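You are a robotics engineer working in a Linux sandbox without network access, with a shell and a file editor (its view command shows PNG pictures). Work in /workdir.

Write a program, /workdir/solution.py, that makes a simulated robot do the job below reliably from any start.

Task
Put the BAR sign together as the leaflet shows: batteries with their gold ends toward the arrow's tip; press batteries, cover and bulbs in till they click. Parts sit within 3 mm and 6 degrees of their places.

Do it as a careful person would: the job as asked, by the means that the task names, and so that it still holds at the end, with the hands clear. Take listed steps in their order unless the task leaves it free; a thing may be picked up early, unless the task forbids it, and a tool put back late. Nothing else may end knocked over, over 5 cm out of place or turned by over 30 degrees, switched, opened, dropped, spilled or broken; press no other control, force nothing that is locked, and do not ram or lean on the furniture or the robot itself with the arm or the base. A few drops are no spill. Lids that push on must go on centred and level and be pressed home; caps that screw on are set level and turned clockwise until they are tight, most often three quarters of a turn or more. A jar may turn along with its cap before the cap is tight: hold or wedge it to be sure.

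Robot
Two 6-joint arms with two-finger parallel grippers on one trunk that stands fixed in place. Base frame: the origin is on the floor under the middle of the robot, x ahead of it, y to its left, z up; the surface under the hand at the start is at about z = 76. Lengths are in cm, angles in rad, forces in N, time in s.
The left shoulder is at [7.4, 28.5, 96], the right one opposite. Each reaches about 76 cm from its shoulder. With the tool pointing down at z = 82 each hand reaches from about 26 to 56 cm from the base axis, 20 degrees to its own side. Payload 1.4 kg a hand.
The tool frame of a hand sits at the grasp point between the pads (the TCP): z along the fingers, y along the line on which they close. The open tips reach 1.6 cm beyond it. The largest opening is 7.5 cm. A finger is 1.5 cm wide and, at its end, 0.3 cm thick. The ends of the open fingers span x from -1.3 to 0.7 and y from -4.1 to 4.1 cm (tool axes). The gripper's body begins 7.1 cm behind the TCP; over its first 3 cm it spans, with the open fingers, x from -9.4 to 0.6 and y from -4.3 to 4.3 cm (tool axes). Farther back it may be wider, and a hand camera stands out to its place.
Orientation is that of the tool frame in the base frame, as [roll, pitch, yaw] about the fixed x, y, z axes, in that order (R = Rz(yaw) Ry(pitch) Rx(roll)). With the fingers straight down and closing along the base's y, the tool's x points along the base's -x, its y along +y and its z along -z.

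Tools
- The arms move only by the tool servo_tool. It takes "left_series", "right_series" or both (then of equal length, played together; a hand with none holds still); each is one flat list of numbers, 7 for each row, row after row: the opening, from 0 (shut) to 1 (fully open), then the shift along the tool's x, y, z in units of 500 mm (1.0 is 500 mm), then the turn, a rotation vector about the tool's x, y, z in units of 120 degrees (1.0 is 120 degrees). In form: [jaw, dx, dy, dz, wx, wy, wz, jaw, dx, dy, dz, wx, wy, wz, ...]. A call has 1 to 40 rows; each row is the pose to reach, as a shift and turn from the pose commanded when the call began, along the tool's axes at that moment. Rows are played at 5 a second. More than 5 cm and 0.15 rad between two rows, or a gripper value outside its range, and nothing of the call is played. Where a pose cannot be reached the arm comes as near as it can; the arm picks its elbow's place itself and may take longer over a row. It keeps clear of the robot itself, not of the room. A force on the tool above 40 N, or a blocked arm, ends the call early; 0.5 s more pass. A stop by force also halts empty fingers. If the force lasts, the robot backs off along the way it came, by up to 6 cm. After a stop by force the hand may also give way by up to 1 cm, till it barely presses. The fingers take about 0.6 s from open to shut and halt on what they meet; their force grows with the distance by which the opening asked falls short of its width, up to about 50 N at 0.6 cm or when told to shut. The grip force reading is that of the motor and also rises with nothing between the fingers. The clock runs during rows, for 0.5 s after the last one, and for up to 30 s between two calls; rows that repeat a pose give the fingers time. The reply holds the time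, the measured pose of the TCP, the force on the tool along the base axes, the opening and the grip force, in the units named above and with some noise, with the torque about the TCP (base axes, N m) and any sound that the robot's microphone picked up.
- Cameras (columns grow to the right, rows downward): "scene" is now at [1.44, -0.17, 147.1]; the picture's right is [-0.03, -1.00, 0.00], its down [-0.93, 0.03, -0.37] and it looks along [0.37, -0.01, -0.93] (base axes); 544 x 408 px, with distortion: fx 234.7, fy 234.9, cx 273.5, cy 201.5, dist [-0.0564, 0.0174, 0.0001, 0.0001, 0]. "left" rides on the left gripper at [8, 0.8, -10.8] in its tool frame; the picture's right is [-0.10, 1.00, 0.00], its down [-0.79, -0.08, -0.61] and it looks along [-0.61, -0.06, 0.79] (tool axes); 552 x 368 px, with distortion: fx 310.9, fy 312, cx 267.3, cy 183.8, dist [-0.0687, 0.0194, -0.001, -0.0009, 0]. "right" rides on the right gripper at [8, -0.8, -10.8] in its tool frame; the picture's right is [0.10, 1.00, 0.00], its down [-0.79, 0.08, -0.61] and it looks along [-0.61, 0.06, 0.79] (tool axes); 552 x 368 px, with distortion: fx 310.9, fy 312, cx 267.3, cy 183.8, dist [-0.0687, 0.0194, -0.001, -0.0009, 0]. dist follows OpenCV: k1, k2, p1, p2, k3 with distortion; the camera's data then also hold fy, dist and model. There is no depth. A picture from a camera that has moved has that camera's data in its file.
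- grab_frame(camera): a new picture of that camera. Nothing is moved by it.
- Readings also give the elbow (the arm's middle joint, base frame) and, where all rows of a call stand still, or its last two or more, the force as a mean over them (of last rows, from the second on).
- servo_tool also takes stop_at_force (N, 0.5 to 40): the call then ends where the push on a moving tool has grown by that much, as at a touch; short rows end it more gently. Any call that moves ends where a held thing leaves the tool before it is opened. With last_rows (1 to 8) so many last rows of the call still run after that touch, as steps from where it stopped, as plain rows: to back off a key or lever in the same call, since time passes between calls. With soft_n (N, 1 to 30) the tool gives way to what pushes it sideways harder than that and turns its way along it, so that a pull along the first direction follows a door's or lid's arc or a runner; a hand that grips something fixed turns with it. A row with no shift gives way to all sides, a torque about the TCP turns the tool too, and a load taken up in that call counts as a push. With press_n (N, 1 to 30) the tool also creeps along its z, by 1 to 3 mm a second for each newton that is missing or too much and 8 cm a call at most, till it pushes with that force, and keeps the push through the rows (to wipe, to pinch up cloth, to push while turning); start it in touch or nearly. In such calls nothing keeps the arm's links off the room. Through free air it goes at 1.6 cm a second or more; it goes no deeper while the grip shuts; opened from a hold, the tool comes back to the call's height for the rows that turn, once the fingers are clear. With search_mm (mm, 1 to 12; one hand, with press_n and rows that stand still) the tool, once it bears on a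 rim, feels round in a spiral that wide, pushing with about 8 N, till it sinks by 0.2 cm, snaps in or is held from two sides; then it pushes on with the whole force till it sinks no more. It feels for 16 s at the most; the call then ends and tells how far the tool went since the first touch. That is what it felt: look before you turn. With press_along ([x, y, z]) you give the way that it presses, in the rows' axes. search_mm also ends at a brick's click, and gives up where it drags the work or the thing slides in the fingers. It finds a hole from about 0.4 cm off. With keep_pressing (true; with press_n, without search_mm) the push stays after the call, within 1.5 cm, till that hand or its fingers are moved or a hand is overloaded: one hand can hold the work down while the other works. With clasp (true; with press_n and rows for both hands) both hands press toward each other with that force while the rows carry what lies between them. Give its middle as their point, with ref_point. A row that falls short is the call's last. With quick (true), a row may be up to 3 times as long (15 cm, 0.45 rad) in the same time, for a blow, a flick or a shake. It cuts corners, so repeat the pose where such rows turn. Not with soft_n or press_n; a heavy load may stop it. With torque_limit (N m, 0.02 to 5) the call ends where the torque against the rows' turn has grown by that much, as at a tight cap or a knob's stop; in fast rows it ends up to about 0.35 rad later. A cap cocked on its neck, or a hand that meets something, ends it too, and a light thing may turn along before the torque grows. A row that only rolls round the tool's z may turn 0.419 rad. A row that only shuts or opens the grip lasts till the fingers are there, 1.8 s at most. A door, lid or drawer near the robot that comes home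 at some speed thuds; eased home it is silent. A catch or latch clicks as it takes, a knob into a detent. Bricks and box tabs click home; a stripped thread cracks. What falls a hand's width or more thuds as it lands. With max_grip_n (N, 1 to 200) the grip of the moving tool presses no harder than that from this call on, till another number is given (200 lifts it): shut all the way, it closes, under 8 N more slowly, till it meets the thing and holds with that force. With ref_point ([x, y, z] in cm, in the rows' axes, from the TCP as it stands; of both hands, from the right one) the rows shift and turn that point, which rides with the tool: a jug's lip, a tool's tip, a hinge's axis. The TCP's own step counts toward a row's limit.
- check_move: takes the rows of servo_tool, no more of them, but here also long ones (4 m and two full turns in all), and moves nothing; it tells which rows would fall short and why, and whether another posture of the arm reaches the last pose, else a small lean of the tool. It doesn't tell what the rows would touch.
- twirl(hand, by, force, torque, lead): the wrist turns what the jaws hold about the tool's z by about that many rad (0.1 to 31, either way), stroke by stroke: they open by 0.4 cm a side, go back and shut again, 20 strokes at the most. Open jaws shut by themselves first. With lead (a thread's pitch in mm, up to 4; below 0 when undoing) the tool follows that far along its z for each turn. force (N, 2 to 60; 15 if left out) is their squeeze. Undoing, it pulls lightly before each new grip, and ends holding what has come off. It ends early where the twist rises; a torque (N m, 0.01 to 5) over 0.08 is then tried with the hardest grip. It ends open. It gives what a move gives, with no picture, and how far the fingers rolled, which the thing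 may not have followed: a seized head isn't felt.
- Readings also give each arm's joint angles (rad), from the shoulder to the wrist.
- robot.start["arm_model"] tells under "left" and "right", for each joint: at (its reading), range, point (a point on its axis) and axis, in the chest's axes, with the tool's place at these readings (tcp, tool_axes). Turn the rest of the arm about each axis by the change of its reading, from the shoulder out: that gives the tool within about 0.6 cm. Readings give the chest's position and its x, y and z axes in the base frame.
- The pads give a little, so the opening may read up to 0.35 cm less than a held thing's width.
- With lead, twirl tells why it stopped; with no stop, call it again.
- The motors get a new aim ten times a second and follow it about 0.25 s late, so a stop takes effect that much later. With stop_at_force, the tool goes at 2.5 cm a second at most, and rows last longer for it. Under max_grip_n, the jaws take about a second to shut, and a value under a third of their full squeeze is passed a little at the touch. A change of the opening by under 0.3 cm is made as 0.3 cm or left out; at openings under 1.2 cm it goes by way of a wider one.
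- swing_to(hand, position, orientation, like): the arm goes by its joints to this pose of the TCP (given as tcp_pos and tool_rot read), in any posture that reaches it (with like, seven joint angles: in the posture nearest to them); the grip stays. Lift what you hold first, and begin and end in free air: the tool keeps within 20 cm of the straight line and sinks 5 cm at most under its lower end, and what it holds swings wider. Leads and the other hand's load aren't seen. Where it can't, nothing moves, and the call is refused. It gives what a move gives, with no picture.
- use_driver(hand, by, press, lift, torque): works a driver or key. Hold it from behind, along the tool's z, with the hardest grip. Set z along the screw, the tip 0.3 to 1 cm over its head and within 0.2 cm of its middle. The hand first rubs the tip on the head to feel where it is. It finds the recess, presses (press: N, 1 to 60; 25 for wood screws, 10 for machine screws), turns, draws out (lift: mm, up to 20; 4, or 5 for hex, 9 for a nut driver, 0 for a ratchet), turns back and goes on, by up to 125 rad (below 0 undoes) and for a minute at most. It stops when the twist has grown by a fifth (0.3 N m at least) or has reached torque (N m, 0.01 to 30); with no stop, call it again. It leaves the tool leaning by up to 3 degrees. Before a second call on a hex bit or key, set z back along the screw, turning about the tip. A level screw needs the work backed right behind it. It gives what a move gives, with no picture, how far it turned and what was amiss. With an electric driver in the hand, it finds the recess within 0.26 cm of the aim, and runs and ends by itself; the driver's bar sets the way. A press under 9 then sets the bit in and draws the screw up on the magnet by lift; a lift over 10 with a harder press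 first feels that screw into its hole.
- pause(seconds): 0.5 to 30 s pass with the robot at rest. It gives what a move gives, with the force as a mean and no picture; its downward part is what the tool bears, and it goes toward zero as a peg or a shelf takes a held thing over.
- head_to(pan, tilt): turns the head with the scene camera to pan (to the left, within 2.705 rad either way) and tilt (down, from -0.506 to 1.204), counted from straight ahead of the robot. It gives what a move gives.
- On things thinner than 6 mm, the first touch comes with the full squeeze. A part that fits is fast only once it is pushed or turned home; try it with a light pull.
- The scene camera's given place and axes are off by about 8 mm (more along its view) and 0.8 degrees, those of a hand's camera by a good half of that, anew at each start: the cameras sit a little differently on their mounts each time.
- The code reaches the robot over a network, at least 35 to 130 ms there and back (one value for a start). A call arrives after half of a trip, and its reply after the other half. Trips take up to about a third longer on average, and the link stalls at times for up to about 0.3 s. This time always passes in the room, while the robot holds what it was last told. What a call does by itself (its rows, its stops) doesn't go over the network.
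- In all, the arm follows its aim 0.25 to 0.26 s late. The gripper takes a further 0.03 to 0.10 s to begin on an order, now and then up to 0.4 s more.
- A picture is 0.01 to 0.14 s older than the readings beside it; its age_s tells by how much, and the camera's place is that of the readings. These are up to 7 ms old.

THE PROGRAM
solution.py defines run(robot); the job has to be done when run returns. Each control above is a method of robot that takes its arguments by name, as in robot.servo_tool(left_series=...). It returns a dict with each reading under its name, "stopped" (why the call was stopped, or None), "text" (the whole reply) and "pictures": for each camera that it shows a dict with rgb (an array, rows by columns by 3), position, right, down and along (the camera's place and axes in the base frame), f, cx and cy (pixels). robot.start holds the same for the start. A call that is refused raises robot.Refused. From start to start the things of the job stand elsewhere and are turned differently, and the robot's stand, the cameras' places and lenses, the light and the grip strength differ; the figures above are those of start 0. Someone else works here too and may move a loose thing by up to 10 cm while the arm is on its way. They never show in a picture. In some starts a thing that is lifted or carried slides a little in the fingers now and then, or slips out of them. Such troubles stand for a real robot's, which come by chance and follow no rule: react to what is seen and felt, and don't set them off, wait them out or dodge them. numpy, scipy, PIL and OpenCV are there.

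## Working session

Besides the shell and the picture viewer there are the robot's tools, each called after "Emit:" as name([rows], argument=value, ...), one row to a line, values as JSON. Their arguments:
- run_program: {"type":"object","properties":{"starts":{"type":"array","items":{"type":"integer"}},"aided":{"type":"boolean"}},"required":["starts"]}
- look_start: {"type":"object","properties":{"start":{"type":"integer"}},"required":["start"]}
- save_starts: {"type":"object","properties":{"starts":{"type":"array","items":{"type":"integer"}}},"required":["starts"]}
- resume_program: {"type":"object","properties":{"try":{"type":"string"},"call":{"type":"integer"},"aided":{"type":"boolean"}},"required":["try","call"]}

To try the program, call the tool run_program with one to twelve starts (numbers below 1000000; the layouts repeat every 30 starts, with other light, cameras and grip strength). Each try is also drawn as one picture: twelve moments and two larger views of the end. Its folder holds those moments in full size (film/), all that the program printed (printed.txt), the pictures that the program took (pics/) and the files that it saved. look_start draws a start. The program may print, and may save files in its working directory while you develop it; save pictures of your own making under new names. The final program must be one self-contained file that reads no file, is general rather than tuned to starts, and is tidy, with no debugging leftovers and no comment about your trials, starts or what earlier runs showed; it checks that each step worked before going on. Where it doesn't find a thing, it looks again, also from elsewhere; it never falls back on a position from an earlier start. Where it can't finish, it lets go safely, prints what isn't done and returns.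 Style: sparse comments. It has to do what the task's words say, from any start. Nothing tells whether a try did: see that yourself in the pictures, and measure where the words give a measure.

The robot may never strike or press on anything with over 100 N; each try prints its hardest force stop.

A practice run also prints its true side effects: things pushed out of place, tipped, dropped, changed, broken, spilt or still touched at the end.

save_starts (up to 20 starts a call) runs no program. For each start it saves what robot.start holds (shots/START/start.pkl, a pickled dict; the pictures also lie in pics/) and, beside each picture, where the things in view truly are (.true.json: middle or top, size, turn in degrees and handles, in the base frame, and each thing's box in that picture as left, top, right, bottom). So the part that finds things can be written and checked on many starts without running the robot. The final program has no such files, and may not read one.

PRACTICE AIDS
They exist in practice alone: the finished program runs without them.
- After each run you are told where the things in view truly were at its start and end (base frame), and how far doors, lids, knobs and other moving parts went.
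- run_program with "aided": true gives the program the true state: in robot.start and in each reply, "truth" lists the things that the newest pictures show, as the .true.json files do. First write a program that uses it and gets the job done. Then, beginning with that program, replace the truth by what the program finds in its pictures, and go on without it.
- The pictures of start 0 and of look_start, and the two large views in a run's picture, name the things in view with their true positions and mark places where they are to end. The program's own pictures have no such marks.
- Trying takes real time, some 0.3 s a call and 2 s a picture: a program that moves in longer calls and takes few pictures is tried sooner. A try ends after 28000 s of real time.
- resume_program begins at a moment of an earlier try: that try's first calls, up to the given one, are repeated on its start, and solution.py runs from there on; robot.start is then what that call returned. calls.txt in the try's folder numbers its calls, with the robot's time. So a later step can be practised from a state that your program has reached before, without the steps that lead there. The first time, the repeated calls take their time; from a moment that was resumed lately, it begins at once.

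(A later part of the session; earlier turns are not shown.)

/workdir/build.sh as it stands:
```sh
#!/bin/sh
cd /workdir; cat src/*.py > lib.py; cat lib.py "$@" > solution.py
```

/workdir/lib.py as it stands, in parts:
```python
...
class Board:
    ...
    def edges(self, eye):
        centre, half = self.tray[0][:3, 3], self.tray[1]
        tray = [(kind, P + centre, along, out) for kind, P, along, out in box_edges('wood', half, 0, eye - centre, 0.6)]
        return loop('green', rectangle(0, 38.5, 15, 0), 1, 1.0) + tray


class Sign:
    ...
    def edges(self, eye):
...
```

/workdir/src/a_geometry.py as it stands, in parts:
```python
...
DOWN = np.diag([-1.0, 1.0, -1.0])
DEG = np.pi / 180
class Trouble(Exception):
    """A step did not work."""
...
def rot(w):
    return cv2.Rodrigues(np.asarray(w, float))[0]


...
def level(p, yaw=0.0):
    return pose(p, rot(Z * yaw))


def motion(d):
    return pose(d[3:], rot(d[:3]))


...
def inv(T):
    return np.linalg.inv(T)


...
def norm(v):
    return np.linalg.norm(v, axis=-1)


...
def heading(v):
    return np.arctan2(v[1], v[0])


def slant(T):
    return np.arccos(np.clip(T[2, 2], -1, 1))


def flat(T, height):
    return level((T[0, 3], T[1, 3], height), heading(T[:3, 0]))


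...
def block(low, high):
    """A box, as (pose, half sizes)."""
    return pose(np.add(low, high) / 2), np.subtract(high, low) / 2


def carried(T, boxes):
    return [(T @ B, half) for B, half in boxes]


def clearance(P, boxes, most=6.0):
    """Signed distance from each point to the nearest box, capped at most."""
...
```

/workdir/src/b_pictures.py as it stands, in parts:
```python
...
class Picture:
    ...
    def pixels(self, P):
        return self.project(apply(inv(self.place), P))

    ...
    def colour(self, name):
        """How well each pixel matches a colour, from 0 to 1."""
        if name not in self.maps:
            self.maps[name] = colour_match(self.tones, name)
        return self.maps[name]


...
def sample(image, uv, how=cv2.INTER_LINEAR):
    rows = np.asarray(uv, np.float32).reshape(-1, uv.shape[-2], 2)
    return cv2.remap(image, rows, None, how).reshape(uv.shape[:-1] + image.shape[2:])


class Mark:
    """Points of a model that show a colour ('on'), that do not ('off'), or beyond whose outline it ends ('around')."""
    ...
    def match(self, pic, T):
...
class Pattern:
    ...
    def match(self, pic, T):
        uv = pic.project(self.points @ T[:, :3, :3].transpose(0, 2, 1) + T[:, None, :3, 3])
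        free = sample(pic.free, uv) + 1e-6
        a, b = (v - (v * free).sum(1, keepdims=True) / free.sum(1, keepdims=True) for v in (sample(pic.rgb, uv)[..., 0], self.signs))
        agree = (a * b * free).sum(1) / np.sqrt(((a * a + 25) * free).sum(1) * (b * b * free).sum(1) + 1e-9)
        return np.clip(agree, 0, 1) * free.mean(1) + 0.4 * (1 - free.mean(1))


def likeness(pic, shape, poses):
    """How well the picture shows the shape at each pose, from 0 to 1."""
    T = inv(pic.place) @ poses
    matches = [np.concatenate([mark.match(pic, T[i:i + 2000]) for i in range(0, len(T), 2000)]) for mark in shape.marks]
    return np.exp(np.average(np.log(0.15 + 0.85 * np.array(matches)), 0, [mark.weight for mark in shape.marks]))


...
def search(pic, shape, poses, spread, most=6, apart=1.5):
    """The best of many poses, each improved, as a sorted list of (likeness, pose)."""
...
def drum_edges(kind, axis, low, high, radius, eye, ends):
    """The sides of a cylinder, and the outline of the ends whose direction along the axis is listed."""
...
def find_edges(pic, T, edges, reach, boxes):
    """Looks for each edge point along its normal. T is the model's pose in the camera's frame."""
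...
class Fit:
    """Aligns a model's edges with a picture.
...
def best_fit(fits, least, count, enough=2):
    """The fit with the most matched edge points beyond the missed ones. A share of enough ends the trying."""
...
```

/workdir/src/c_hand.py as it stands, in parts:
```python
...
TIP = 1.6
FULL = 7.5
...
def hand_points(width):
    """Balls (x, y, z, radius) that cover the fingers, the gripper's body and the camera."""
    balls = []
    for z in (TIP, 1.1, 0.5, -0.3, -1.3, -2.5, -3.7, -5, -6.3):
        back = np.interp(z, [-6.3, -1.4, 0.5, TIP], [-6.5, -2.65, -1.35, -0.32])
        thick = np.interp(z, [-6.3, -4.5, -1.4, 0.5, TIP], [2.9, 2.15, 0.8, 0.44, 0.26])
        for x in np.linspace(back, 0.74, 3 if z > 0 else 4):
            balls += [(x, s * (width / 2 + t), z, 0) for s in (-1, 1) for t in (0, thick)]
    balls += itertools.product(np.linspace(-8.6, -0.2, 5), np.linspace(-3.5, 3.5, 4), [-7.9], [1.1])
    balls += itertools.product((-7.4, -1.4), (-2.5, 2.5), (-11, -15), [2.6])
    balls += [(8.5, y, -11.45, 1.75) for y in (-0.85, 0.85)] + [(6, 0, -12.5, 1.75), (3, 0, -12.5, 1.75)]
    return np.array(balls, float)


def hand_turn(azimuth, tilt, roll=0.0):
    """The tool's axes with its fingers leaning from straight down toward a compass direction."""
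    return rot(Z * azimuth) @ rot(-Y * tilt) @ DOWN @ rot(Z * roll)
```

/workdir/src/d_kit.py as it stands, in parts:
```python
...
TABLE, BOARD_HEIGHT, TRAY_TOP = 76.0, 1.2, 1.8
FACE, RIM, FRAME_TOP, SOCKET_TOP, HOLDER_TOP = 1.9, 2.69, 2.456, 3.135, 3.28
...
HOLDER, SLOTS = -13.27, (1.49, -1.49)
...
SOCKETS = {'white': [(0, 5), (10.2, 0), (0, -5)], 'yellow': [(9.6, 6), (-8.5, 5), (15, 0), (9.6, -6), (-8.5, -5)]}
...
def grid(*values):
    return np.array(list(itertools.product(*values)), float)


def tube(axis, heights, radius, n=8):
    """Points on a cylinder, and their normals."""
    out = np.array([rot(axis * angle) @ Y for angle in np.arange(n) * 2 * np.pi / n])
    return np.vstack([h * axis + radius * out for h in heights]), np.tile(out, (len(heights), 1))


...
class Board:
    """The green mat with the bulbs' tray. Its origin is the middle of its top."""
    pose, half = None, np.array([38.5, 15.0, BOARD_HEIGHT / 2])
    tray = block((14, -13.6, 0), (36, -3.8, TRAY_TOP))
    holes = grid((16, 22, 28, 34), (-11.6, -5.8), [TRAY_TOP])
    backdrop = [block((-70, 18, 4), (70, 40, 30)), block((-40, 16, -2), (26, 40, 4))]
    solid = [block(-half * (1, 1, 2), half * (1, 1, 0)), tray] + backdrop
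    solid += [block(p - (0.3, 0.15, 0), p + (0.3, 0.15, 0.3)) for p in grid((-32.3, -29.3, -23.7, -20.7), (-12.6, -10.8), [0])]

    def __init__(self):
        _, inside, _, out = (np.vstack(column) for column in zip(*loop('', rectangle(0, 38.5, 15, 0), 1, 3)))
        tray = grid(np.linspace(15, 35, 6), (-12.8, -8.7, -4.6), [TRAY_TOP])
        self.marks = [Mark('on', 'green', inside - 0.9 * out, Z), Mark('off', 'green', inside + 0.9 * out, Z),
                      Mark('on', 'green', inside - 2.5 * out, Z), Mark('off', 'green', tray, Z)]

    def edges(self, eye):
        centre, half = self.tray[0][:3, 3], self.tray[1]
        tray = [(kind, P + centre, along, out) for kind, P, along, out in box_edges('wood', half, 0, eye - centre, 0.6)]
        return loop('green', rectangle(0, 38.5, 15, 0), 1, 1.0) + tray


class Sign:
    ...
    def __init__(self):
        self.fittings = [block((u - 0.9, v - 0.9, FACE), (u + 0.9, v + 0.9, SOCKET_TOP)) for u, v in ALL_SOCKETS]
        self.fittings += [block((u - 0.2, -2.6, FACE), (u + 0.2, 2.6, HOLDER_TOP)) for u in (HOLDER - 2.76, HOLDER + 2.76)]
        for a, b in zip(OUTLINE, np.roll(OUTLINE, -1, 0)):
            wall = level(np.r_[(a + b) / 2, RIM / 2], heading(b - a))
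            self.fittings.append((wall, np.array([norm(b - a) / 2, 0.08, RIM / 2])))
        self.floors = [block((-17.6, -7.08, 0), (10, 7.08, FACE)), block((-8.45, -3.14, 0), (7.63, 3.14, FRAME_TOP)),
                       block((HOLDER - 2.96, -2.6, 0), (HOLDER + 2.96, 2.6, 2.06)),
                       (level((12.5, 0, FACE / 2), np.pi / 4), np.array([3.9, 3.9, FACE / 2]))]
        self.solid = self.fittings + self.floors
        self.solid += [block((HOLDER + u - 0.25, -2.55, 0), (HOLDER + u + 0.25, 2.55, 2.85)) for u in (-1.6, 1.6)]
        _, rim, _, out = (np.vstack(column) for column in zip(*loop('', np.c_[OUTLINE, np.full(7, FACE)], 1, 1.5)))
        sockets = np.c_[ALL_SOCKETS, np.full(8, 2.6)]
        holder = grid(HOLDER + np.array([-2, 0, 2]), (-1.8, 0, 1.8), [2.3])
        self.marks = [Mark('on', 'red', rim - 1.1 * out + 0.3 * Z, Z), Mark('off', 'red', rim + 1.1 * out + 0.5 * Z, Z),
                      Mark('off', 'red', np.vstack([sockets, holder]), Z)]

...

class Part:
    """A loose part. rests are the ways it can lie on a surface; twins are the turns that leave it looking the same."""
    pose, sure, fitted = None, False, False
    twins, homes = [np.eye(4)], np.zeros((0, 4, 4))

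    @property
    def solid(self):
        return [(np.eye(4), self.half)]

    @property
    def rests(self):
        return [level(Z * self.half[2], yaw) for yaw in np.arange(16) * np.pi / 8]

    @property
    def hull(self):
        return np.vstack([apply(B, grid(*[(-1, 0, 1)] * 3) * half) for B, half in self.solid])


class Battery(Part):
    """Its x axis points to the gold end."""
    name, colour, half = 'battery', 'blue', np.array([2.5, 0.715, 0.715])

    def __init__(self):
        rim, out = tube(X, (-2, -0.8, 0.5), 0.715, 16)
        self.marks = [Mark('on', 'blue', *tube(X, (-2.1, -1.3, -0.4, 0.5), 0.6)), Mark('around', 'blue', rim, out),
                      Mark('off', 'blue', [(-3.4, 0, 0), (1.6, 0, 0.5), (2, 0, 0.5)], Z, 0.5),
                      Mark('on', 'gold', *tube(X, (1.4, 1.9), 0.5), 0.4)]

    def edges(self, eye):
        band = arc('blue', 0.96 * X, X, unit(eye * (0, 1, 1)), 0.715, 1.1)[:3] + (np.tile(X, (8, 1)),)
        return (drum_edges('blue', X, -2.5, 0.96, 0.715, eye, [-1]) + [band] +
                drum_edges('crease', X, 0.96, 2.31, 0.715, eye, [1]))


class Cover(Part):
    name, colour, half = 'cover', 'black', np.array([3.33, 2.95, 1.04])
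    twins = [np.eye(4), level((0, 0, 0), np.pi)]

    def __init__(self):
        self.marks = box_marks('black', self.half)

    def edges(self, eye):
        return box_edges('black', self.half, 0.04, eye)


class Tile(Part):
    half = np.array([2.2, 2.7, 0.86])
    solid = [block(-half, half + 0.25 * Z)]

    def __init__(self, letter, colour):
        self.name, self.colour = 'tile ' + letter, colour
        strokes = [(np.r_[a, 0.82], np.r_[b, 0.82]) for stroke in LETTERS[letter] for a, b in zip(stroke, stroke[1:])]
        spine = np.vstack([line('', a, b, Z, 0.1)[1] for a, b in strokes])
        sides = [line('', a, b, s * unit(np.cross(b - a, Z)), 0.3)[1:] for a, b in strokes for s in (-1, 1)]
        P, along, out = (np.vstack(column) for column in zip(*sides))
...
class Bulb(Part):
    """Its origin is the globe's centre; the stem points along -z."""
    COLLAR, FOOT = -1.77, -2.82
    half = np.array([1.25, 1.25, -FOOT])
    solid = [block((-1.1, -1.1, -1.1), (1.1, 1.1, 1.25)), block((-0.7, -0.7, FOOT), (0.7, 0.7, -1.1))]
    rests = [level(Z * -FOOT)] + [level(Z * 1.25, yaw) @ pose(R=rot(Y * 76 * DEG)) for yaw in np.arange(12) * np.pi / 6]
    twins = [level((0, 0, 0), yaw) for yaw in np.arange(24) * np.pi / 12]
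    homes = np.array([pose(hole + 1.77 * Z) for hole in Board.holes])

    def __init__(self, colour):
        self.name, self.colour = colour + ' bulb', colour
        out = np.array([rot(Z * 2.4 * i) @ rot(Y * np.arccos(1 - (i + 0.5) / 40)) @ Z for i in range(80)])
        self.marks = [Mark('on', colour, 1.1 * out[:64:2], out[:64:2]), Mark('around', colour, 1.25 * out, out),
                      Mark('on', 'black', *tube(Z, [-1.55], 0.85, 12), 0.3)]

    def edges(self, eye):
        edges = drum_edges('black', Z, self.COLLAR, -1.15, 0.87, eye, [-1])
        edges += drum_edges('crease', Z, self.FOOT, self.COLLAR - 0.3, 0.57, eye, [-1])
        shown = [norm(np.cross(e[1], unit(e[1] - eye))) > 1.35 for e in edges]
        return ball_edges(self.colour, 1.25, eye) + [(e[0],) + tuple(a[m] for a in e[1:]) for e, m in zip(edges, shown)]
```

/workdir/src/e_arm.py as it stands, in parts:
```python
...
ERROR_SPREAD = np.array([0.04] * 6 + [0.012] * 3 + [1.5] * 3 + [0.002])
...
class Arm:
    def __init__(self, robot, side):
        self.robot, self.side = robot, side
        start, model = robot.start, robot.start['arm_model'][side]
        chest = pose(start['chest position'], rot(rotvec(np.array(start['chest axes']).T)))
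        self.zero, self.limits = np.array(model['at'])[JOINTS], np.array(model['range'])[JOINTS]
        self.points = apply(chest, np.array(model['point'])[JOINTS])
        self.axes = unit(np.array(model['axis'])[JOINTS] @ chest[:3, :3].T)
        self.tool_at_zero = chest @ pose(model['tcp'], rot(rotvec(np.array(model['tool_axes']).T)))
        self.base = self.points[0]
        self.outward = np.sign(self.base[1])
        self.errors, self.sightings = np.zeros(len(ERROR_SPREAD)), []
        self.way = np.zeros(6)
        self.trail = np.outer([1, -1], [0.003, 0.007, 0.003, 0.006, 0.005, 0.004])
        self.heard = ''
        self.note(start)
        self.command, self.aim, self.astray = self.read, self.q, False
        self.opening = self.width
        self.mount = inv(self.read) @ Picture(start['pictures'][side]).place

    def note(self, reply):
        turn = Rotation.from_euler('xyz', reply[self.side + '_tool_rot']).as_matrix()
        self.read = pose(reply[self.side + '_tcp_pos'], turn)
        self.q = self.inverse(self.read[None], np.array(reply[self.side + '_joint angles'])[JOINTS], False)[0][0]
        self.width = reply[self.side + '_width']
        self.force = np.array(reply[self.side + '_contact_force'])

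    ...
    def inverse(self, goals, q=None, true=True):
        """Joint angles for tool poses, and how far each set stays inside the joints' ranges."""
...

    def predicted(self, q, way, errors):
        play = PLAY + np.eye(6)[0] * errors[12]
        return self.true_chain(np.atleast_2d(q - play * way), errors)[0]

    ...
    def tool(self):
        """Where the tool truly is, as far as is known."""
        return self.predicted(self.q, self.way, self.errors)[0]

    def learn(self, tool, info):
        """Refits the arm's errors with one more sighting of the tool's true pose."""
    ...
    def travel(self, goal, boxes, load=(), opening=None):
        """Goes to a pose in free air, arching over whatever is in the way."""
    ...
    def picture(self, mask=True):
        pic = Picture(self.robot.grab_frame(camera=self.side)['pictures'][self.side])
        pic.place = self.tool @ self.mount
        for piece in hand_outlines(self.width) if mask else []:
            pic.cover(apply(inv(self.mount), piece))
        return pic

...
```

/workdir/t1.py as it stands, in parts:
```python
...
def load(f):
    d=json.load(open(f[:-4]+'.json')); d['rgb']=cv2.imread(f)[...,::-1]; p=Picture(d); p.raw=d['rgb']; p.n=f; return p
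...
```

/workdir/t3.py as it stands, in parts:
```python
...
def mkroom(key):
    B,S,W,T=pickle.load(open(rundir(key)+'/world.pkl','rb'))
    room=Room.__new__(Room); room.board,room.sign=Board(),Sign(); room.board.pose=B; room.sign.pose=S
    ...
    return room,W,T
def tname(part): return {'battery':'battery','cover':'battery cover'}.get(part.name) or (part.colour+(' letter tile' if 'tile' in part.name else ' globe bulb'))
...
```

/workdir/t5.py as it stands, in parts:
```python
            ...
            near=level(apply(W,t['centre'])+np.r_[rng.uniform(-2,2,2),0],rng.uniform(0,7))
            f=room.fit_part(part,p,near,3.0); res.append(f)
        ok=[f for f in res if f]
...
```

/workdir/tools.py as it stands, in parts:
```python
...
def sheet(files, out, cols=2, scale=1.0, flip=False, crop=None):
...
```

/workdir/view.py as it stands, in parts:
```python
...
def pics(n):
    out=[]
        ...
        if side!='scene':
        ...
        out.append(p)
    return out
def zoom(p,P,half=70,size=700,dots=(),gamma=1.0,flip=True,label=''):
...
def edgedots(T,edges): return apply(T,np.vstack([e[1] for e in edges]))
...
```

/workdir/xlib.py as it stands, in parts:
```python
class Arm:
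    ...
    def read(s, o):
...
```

View /workdir/v/a.png

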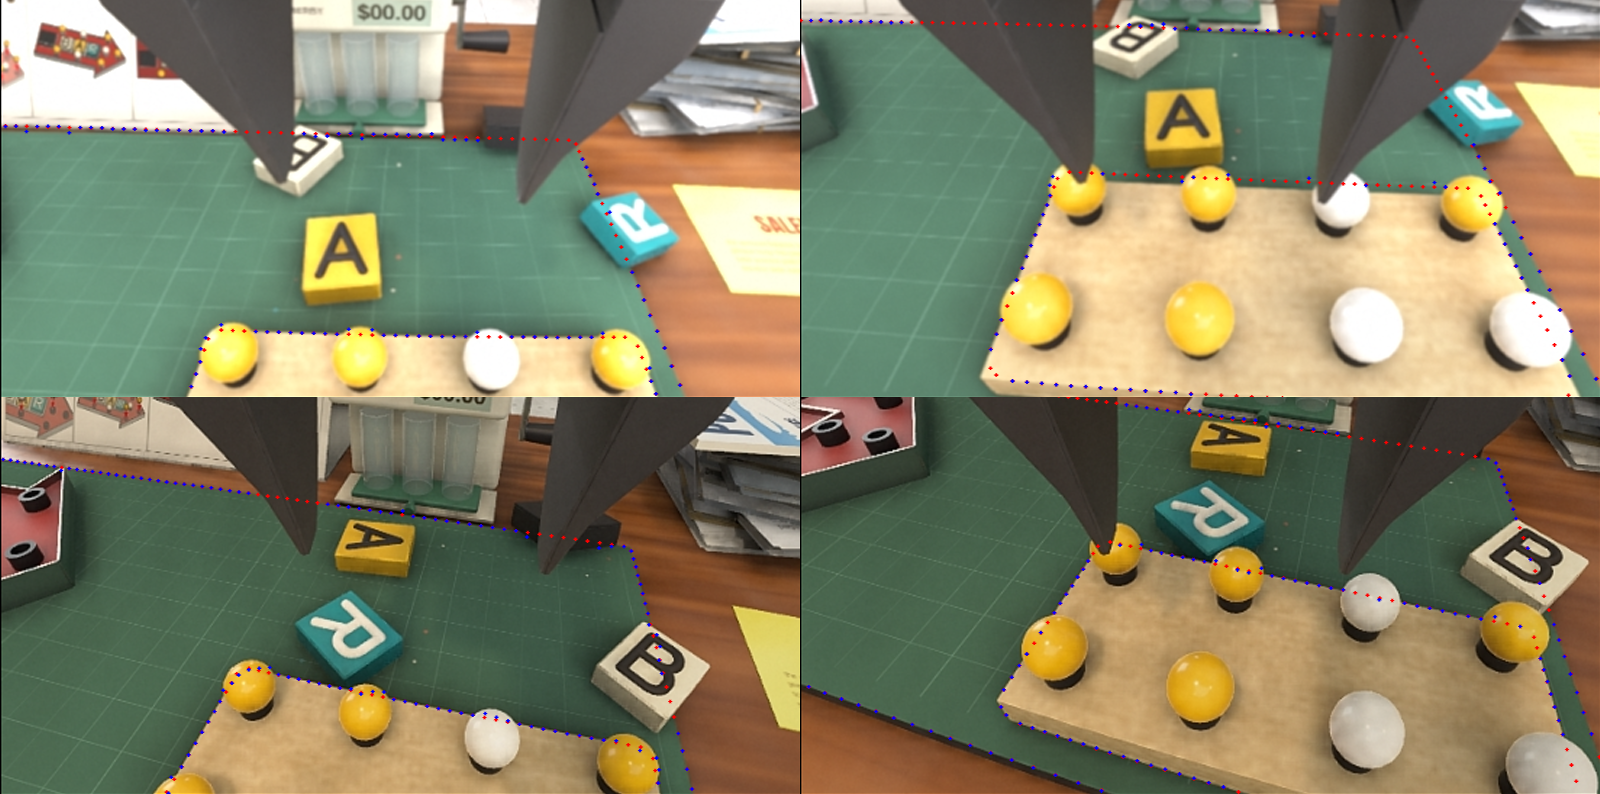

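```bash
cd /workdir
python3 - <<'E'
import pickle,numpy as np
np.set_printoptions(precision=2,suppress=True)
s=pickle.load(open('/workdir/shots/0/start.pkl','rb')); print(np.array(s['arm_model']['left']['range']).T)
E
cat > src/f_room.py <<'E'
# ---------------------------------------------------------------- what is where

# Views for learning an arm's errors: the thing, a place in its frame, and the hand's azimuth, least tilt and roll.
VIEWS = {
    'left': [('sign', (0, -6, 14), -10, 20, 0), ('sign', (-9, -4, 9), 0, 25, 0), ('sign', (9, -5, 10), -20, 25, 0),
             ('sign', (-13, -4, 8), 0, 20, 80), ('sign', (-4, -13, 10), 0, 10, -30), ('sign', (14, -13, 10), 10, 15, 0)],
    'right': [('sign', (15, -7, 14), 35, 22, 0), ('sign', (10, -11, 11), 50, 20, 0), ('sign', (17, -5, 8), 35, 28, 0),
              ('sign', (18, -14, 10), 40, 10, 30), ('board', (20, -10, 17), 0, 10, 0), ('board', (27, -4, 15), -5, 12, 0)],
}
TILTS = [rot(rot(Z * way * np.pi / 4) @ X * angle * DEG) for way in range(8) for angle in (8, 16, 24, 32)]


class Room:
    """Both arms, and what is known of the things on the table."""

    def __init__(self, robot):
        self.robot = robot
        self.arms = [Arm(robot, 'left'), Arm(robot, 'right')]
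        self.board, self.sign, self.eye = Board(), Sign(), None
        self.parts = [Battery(), Battery(), Cover(), Tile('B', 'cream'), Tile('A', 'yellow'), Tile('R', 'teal')]
        self.parts += [Bulb(colour) for colour, places in SOCKETS.items() for _ in places]

    def solids(self, *skipped):
        things = [thing for thing in [self.board, self.sign] + self.parts if thing.pose is not None and thing not in skipped]
        return [box for thing in things for box in carried(thing.pose, thing.solid)]

    def boxes(self, *skipped):
        """All that a hand has to keep clear of."""
        backdrop = [] if self.board.pose is None else carried(self.board.pose, self.board.backdrop)
        return [block((15, -120, TABLE - 10), (130, 120, TABLE))] + backdrop + self.solids(*skipped)

    def screens(self, *skipped):
        """All that can hide an edge from a camera."""
        fixed = [(self.board, [self.board.tray]), (self.sign, self.sign.fittings)]
        return self.solids(self.board, self.sign, *skipped) + [box for thing, boxes in fixed for box in carried(thing.pose, boxes)]

    def ground(self, *skipped):
        """A function that gives the height of the topmost surface under points."""
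        def cell(P):
            return np.clip(np.round((P[..., :2] + (0, 100)) * 5), 0, 999).astype(np.int32)

        heights = np.full((1000, 1000), TABLE, np.float32)
        for C in sorted((apply(B, corners(half)) for B, half in self.solids(*skipped)), key=lambda C: C[:, 2].max()):
            cv2.fillConvexPoly(heights, cv2.convexHull(cell(C)), C[:, 2].max())
        return lambda P: heights[tuple(np.moveaxis(cell(P), -1, 0)[::-1])]

    def park(self, arm):
        home = pose((20, 48 * arm.outward, TABLE + 23), DOWN)
        if norm(arm.tool[:3, 3] - home[:3, 3]) > 4:
            arm.travel(home, self.boxes(), opening=FULL)

    def use(self, arm):
        for other in self.arms:
            if other is not arm:
                self.park(other)

    def scene(self):
        """A picture from the head, with the arms out of the way."""
        self.use(None)
        pic = Picture(self.robot.grab_frame(camera='scene')['pictures']['scene'])
        if self.eye is not None:
            pic.place = self.eye
        return pic

    def find_board(self):
        """The board, level and at its known height, fixes the head camera's place."""
        top = TABLE + BOARD_HEIGHT
        places = grid(np.arange(40, 80, 1.5), np.arange(-35, 35, 1.5), np.arange(-110, -69, 4) * DEG)
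        poses = np.array([level((x, y, top), yaw) for x, y, yaw in places])
        for pan, tilt in ((0, 0.95), (0, 1.1), (0.3, 0.9), (-0.3, 0.9)):
            self.robot.head_to(pan=pan, tilt=tilt)
            pic = self.scene()
            fit = best_fit((Fit(pic, guess, self.board.edges, [0.014] * 3 + [1.2] * 3, [5, 4, 3, 2], pivot=pic.place)
                            for _, guess in search(pic, self.board, poses, (0, 0, 0.03, 1, 1, 0), 2)), 0.45, 60)
            if fit:
                self.board.pose = flat(fit.pose, top)
                self.eye = pic.place = self.board.pose @ inv(fit.pose) @ pic.place
                return pic
        raise Trouble('the board is not in sight')

    def find_sign(self, pic):
        sign = self.sign
        places = grid(np.arange(-36, 20, 1.5), np.arange(-15, 13, 1.5), np.arange(-40, 41, 5) * DEG)
        poses = np.array([self.board.pose @ level((x, y, 0), yaw) for x, y, yaw in places])
        fit = best_fit((Fit(pic, guess, sign.edges, (0.002, 0.002, 0.05, 1, 1, 0.05), [3, 2, 2, 1.5], carried(guess, sign.fittings))
                        for _, guess in search(pic, sign, poses, (0, 0, 0.05, 1, 1, 0), 2)), 0.45, 150)
        if not fit:
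            raise Trouble('the sign is not in sight')
        sign.pose = flat(fit.pose, TABLE + BOARD_HEIGHT)

    def fit_target(self, target, arm, pic, rough=False):
        """Fits the sign or the board in a hand's picture. With rough, the arm may be far from where it is thought to be."""
        starts = [None]
        if rough:
            turns = np.arange(-14, 15, 1.75) * DEG
            steps = grid(turns, turns, (-0.07, 0, 0.07), [0], [0], (-2, 0, 2))
            poses = pic.place @ np.array([motion(d) for d in steps]) @ inv(pic.place) @ target.pose
            starts = [T for _, T in search(pic, target, poses, [0.03] * 3 + [0.6] * 3, 5, 1.2)]
        spread = [0.05] * 3 + [2] * 3 if rough else [0.02] * 3 + [0.7] * 3
        fits = (Fit(pic, target.pose, target.edges, spread, reaches, self.screens(), pivot=arm.tool, start=start)
                for start in starts for reaches in ([7, 5, 3, 2], [13, 9, 5, 3, 2], [24, 18, 14, 10, 7, 4, 2, 2]))
        return best_fit(fits, 0.72, 50, 0.85)

    def calibrate(self, arm):
        """Learns an arm's errors from several views of the sign and the board."""
        self.use(arm)
        arm.forget()
        for name, place, azimuth, tilt, roll in VIEWS[arm.side]:
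            target = getattr(self, name)
            turns = [hand_turn(azimuth * DEG, (tilt + more) * DEG, roll * DEG) for more in range(0, 31, 5)]
            goal = arm.first_reached([pose(apply(target.pose, place), turn) for turn in turns])
            if goal is not None:
                arm.travel(goal, self.boxes())
                pic = arm.picture()
                fit = (arm.sightings and self.fit_target(target, arm, pic)) or self.fit_target(target, arm, pic, rough=True)
                if fit:
                    arm.learn(target.pose @ inv(fit.pose) @ arm.tool, fit.info)
        return len(arm.sightings) >= 3

    def settled(self, part, places):
        """The poses in which a part can lie at these places: level, and tipped over a step where there is one."""
        ground, hull = self.ground(part), part.hull
        poses = np.array([pose(p) for p in places]).reshape(-1, 1, 4, 4) @ np.array(part.rests)
        poses = poses.reshape(-1, 4, 4)
        under = ground(poses[:, None, :3, 3] + hull @ poses[:, :3, :3].transpose(0, 2, 1))
        tipped = poses[(np.ptp(under, axis=1) > 0.5) & part.tips]
        if len(tipped):
            turns = np.array(TILTS) @ tipped[:, None, :3, :3]
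            P = hull @ turns.swapaxes(2, 3)
            heights = (ground(P + tipped[:, None, None, :3, 3]) - P[..., 2]).max(2)
            rows, lowest = np.arange(len(tipped)), heights.argmin(1)
            tipped[:, :3, :3], tipped[:, 2, 3] = turns[rows, lowest], heights[rows, lowest]
        return np.concatenate([poses, tipped, self.board.pose @ part.homes])

    def hunt(self, part, pic, near=None, within=3.0):
        """Poses at which the picture seems to show such a part, with their likeness, best first."""
        if near is None:
            P = apply(self.board.pose, grid(np.arange(-54, 54, 0.8), np.arange(-34, 23, 0.8), [0]))
            if part.colour == 'black':
                P = P[norm(apply(inv(self.sign.pose), P) - HOLDER * X) > 3]
        else:
            P = near[:3, 3] + grid(*[np.arange(-within, within + 0.1, 0.5)] * 2, [0])
        P[:, 2] = self.ground(part)(P)
        column = P[:, None] + np.linspace(0.6, 2 * part.half[2], 5)[:, None] * Z
        shown = sample(pic.colour(part.colour) * pic.free, pic.pixels(column)).max(1) > 0.3
        poses = self.settled(part, P[shown & (apply(inv(pic.place), P)[:, 2] > 4)])
        if near is not None:
            poses = np.concatenate([poses[norm(poses[:, :2, 3] - near[:2, 3]) < 1.5 * within], [near]])
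        poses = poses[clearance(poses[:, :3, 3], self.solids(part, self.board, self.sign)) > 0.3]
        return search(pic, part, poses, (0.06, 0.06, 0.12, 0.35, 0.35, 0.15), 8)

    def fit_part(self, part, pic, near, within=3.0):
        """Fits a loose part that lies about at the given pose."""
        screens, ground = self.screens(part), self.ground(part)
        fits = [Fit(pic, guess, part.edges, part.spread, [7, 5, 3, 2, 2], screens) for _, guess in self.hunt(part, pic, near, within)]
        resting = []
        for fit in fits:
            hull = apply(fit.pose, part.hull)
            if (hull[:, 2] - ground(hull)).min() < 0.8 and fit.pose[2, 3] > ground(fit.pose[:3, 3]) - 1.5:
                resting.append(fit)
        return best_fit(resting, 0.62, 14)


E
python3 - <<'E'
s=open('/workdir/src/e_arm.py').read()
s=s.replace("        self.errors, self.sightings = np.zeros(len(ERROR_SPREAD)), []\n","        self.forget()\n")
s=s.replace("    def note(self, reply):","    def forget(self):\n        self.errors, self.sightings = np.zeros(len(ERROR_SPREAD)), []\n\n    def note(self, reply):")
s=s.replace("    def predicted(self","""    def first_reached(self, goals, margin=0.25):
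        reached = self.inverse(np.array(goals))[1] > margin
        return goals[reached.argmax()] if reached.any() else None

    def predicted(self""")
open('/workdir/src/e_arm.py','w').write(s)
s=open('/workdir/src/c_hand.py').read()
s=s.replace("for z in (TIP, 1.1, 0.5, -0.3, -1.3, -2.5, -3.7, -5, -6.3):","for z in (TIP, 1.3, 0.95, 0.55, 0.1, -0.4, -1, -1.7, -2.5, -3.4, -4.3, -5.3, -6.3):")
s=s.replace("np.linspace(back, 0.74, 3 if z > 0 else 4)","np.linspace(back, 0.74, 4 if z == TIP else 2)")
open('/workdir/src/c_hand.py','w').write(s)

s=open('/workdir/src/d_kit.py').read()
s=s.replace("    solid = [block(-half * (1, 1, 2), half * (1, 1, 0)), tray] + backdrop\n","    solid = [block(-half * (1, 1, 2), half * (1, 1, 0)), tray]\n")
s=s.replace("np.array([norm(b - a) / 2, 0.08, RIM / 2])","np.array([norm(b - a) / 2, 0.12, RIM / 2])")
a=s.index("class Part:"); b=s.index("class Battery")
s=s[:a]+'''class Part:
    """A loose part.

    rests are the ways it can lie on a surface, twins the turns that leave it looking the same, twists the
    turns that closing fingers take out, and entry its height above the seat where it may first touch.
    holds are tool poses in the part's frame, each with its width and a cost.
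    """
    pose, sure, fitted, clicks, tips = None, False, False, True, True
    twins, twists, homes = [np.eye(4)], [0], np.zeros((0, 4, 4))
    spread = (0.1, 0.1, 0.1, 0.4, 0.4, 0.4)

    @property
    def solid(self):
        return [(np.eye(4), self.half)]

    @property
    def rests(self):
        return [level(Z * self.half[2], yaw) for yaw in np.arange(16) * np.pi / 8]

    @property
    def hull(self):
        return np.vstack([apply(B, grid(*[np.linspace(-1, 1, 3 + 2 * (h > 2)) for h in half[:2]], (-1, 1)) * half) for B, half in self.solid])

    def tidy(self, T):
        """Of the poses that look the same, the most upright."""
        return T


class Slab(Part):
    twists = np.array([0, -10, 10, -20, 20, -30, 30]) * DEG

    @property
    def holds(self):
        holds = []
        for side, tilt, slide, foot in itertools.product(range(4), range(0, 71, 5), (0, 0.8, 1.6), (0.55, 0.85, 1.15)):
            turn = hand_turn(0, tilt * DEG)
            place = (-slide - turn[0] @ (0.1, 0, 1.0), 0, foot - self.half[2] - turn[2] @ (0.74, 0, TIP))
            holds.append((level((0, 0, 0), side * np.pi / 2) @ pose(place, turn), 2 * self.half[1 - side % 2],
                          0.5 * slide ** 2 + (foot / self.half[2]) ** 3 + (tilt / 45) ** 2))
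        return holds


'''+s[b:]
s=s.replace('''    name, colour, half = 'battery', 'blue', np.array([2.5, 0.715, 0.715])
''','''    name, colour, half, entry = 'battery', 'blue', np.array([2.5, 0.715, 0.715]), 1.25
    twins = [pose(R=rot(X * roll * DEG)) for roll in range(-27, 28, 3)]
    holds = [(hand_turn(way, tilt * DEG), depth) for way in (0, np.pi) for tilt in (0, 10, 20, 30) for depth in (0.3, 0.45, 0.6)]
    holds = [(pose((-turn[0] @ (0.1, 0, 1.0), 0, -depth - turn[2] @ (0.74, 0, TIP)), turn), 1.43, 6 * (0.6 - depth) + 8 * turn[0, 2] ** 2)
             for turn, depth in holds]
''')
s=s.replace('''                drum_edges('crease', X, 0.96, 2.31, 0.715, eye, [1]))
''','''                drum_edges('crease', X, 0.96, 2.31, 0.715, eye, [1]))

    def tidy(self, T):
        return T @ pose(R=rot(X * np.arctan2(-T[2, 1], T[2, 2])))
''')
s=s.replace("class Cover(Part):\n    name, colour, half = 'cover', 'black', np.array([3.33, 2.95, 1.04])","class Cover(Slab):\n    name, colour, half, entry = 'cover', 'black', np.array([3.33, 2.95, 1.04]), 1.4")
s=s.replace("class Tile(Part):\n    half = np.array([2.2, 2.7, 0.86])","class Tile(Slab):\n    half, entry, clicks = np.array([2.2, 2.7, 0.86]), FRAME_TOP - FACE, False")
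s=s.replace("    half = np.array([1.25, 1.25, -FOOT])\n","    half, entry, tips = np.array([1.25, 1.25, -FOOT]), 1.05, False\n")
s=s.replace("for hole in Board.holes])\n","for hole in Board.holes])\n    holds = [(pose(R=hand_turn(0, tilt * DEG)) @ pose((0.2, 0, -0.6)), 2.5, (tilt / 35) ** 2) for tilt in range(0, 56, 5)]\n")
s=s.replace("Mark('on', 'black', *tube(Z, [-1.55], 0.85, 12), 0.3)]","Mark('on', 'black', *tube(Z, [-1.6], 0.85, 12), 0.5)]")
s=s.rstrip('\n')+'''

    def tidy(self, T):
        way = -Z if slant(T) > 0.3 else X
        return T @ level((0, 0, 0), heading(way @ T[:3, :3]))


'''
open('/workdir/src/d_kit.py','w').write(s)
E
./build.sh; sed -i "s/room.fit_part(part,p,near,3.0)/room.fit_part(part,p,near)/" t5.py; python3 t3.py | cut -c1-200; python3 t5.py -v | grep -v tile | grep -v battery
```

```text
[[-2.58 -1.54  0.    0.03 -1.54  0.03 -2.06]
 [ 3.02  2.06  0.    3.05  1.54  3.11  2.06]]
1 | attery 0.93[0.2,3] X0.69 | cover 0.89[1.0,78] X0.85 | tile B 0.93[0.1,3] X0.73 | tile A 0.89[0.2,-4] X0.61 | tile R 0.94[0.2,-2] X0.00 | e bulb 0.75[0.6,-0] X0.86 | w bulb 0.68[0.4,0] X0.00
5 | attery 0.93[0.2,-2] X0.73 | cover 0.89[2.3,90] X0.87 | tile B 0.87[0.5,-3] X0.74 | tile A 0.92[0.4,0] X0.67 | tile R 0.91[1.0,-3] X0.00 | e bulb 0.80[1.1,-0] X0.88 | w bulb 0.68[0.5,0] X0.68
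8 | attery 0.91[0.1,4] X0.77 | cover 0.90[0.3,68] X0.00 | tile B 0.90[0.4,-0] X0.72 | tile A 0.92[0.6,-6] X0.66 | tile R 0.78[0.5,-179] X0.00 | e bulb  X0.90 | w bulb 0.68[0.4,0] X0.00
13 | attery 0.96[0.3,-4] X0.73 | cover 0.88[0.6,9] X0.00 | tile B 0.95[0.0,0] X0.75 | tile A 0.94[0.0,-4] X0.53 | tile R 0.75[1.0,21] X0.00 | e bulb  X0.86 | w bulb 0.68[0.2,0] X0.00
14 | attery 0.94[0.2,-2] X0.80 | cover 0.91[0.3,76] X0.00 | tile B 0.91[0.1,2] X0.73 | tile A 0.93[0.9,-1] X0.68 | tile R 0.77[0.3,1] X0.00 | e bulb  X0.90 | w bulb 0.68[0.4,0] X0.00
18 | attery 0.88[0.1,1] X0.77 | cover 0.91[0.1,-53] X0.85 | tile B 0.92[1.4,1] X0.74 | tile A 0.93[0.1,0] X0.60 | tile R 0.85[0.4,-6] X0.00 | e bulb  X0.88 | w bulb 0.68[0.2,0] X0.00
11 | attery 0.88[0.3,1] X0.76 | cover 0.96[0.5,0] X0.00 | tile B 0.92[0.4,0] X0.71 | tile A 0.94[0.1,0] X0.61 | tile R 0.80[0.2,-2] X0.00 | e bulb  X0.88 | w bulb 0.68[0.4,0] X0.70
4 | attery 0.99[0.2,0] X0.77 | cover 0.98[0.2,5] X0.92 | tile B 0.94[0.3,-2] X0.74 | tile A 0.94[0.1,-1] X0.67 | tile R 0.89[1.3,-4] X0.00 | e bulb  X0.90 | w bulb 0.68[0.1,-0] X0.00
5 41 cover 5 80 0.98 [-0.79 -0.45  0.09] 0 tilt 20 21 spread 0.01 0.4
5 43 yellow bulb 5 46 0.85 [-0.4  -0.46  0.89] 2 tilt 1 0 spread 0.49 0.2
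8 40 cover 5 72 0.88 [-0.68 -0.38  0.17] -1 tilt 18 18 spread 0.01 0.4
8 42 yellow bulb 5 48 1.0 [-1.08  0.    1.46] 79 tilt 2 0 spread 0.03 0.2
14 41 cover 5 81 0.99 [ 0.13 -0.21  0.08] 0 tilt 0 0 spread 0.01 0.3
14 43 yellow bulb 5 50 1.0 [-0.14 -0.18  1.36] 81 tilt 1 0 spread 0.18 0.2
18 40 cover 5 78 0.95 [-0.71 -0.47 -0.14] -1 tilt 15 15 spread 0.01 0.4
18 42 yellow bulb 5 50 0.96 [-0.98 -0.09  1.36] 89 tilt 2 0 spread 0.13 0.2
4 41 cover 5 78 0.95 [-0.84  0.04  0.29] 0 tilt 15 16 spread 0.02 0.4
4 43 yellow bulb 5 49 0.91 [-0.29 -0.12  1.09] -4 tilt 1 0 spread 0.0 0.2
```

```bash
cd /workdir && cat > t6.py <<'E'
from t3 import *
ims=[]
for st,n,k in ((8,42,9),(14,43,9),(18,42,9),(18,42,6)):
    room,W,truth=mkroom((16,st)); p=[p for p in pics((16,st)) if p.n==n][0]; part=room.parts[k]
    f=Fit(p,room.board.pose,room.board.edges,[.02]*3+[1]*3,[18,12,8,5,3,2],pivot=p.tool); p.place=room.board.pose@inv(f.pose)@p.place
    t=min((t for t in truth if t['name']==tname(part)),key=lambda t:norm(apply(inv(p.tool),apply(W,t['centre']))-(0,0,8)))
    near=level(apply(W,t['centre'])+.85*Z); print(st,near[:3,3])
    for s,g in [(likeness(p,part,near[None])[0],near)]+room.hunt(part,p,near)[:4]:
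        f=Fit(p,g,part.edges,part.spread,[7,5,3,2,2],room.screens())
        print('  ',round(s,2),g[:3,3]-near[:3,3],round(slant(g)/DEG),'->',f.count,round(f.share,2),f.pose[:3,3]-near[:3,3],round(slant(f.pose)/DEG),[round(m.match(p,(inv(p.place)@f.pose)[None])[0],2) for m in part.marks])
    T=inv(p.place)@near; Q,uv,nn,seen=find_edges(p,T,part.edges(inv(T)[:3,3]),4,[])
    ims.append(zoom(p,near[:3,3]-.5*Z,40,450,[(edgedots(near,part.edges(apply(inv(near),p.place[:3,3]))),(0,0,255)),(uv,(255,0,0))],label=str(st)))
sheet(ims,'v/a.png',4)
E
python3 t6.py | sed 's/np.float..//g'
```

```text
8 [ 48.25 -32.56  80.75]
   0.55 [0. 0. 0.] 0 -> 43 0.98 [-0.45  0.02 -0.27] 0 [(0.93), (1.0), (0.0)]
   0.73 [-1.53  0.37 -0.45] 75 -> 0 0.0 [-1.67  0.49 -0.54] 75 [(0.45), (0.68), (0.5)]
   0.68 [-1.14  0.02  1.07] 2 -> 47 0.98 [-0.87 -0.01  0.62] 2 [(0.97), (1.0), (0.0)]
   0.68 [-0.44  0.11 -0.47] 77 -> 47 0.72 [-0.45  0.02 -0.27] 76 [(0.9), (1.0), (0.0)]
   0.68 [-0.45 -0.01 -0.45] 77 -> 52 0.72 [-0.47  0.02 -0.23] 76 [(0.93), (1.0), (0.0)]
14 [ 47.96 -32.64  80.75]
   0.68 [0. 0. 0.] 0 -> 42 0.95 [ 0.04  0.   -0.16] 0 [(0.97), (1.0), (0.0)]
   0.68 [-0.04 -0.05  0.02] 0 -> 42 0.95 [ 0.03  0.01 -0.13] 1 [(0.98), (1.0), (0.0)]
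   0.68 [-0.78  0.06  1.13] 3 -> 48 0.96 [-0.36 -0.    0.58] 2 [(0.93), (1.0), (0.0)]
   0.68 [-0.02 -0.03  0.  ] 0 -> 43 0.98 [ 0.07  0.   -0.21] 1 [(0.97), (1.0), (0.0)]
   0.68 [ 0.14  0.09 -0.49] 76 -> 51 0.71 [ 0.08  0.   -0.23] 76 [(0.91), (1.0), (0.0)]
18 [ 54.05 -22.94  80.75]
   0.68 [0. 0. 0.] 0 -> 50 0.93 [ 0.   -0.02  0.01] 0 [(0.99), (1.0), (0.0)]
   0.81 [ 0.16  0.04 -0.02] 4 -> 47 0.9 [-0.   -0.02  0.02] 1 [(1.0), (1.0), (0.0)]
   0.8 [ 0.16 -0.06  0.01] 2 -> 49 0.91 [ 0.   -0.02  0.01] 0 [(1.0), (1.0), (0.0)]
   0.77 [ 0.25  0.06 -0.48] 76 -> 49 0.68 [ 0.06 -0.01 -0.05] 76 [(1.0), (1.0), (0.01)]
   0.68 [ 0.44  0.04 -0.51] 76 -> 52 0.84 [ 0.13 -0.   -0.12] 73 [(1.0), (1.0), (0.0)]
18 [ 54.01 -28.94  80.75]
   0.67 [0. 0. 0.] 0 -> 50 1.0 [-0.05 -0.01  0.05] 1 [(1.0), (0.93), (0.0)]
   0.89 [ 0.11 -0.07  0.04] 2 -> 50 1.0 [-0.05 -0.01  0.05] 1 [(1.0), (0.93), (0.03)]
   0.88 [ 0.08 -0.07  0.12] 2 -> 50 1.0 [-0.06 -0.01  0.06] 1 [(1.0), (0.93), (0.03)]
   0.86 [ 0.45 -0.18 -0.47] 79 -> 40 0.98 [-0.02 -0.02  0.02] 78 [(1.0), (0.96), (0.35)]
   0.85 [ 0.23 -0.21 -0.39] 76 -> 47 0.69 [-0.02 -0.02  0.02] 76 [(1.0), (0.96), (0.16)]
```

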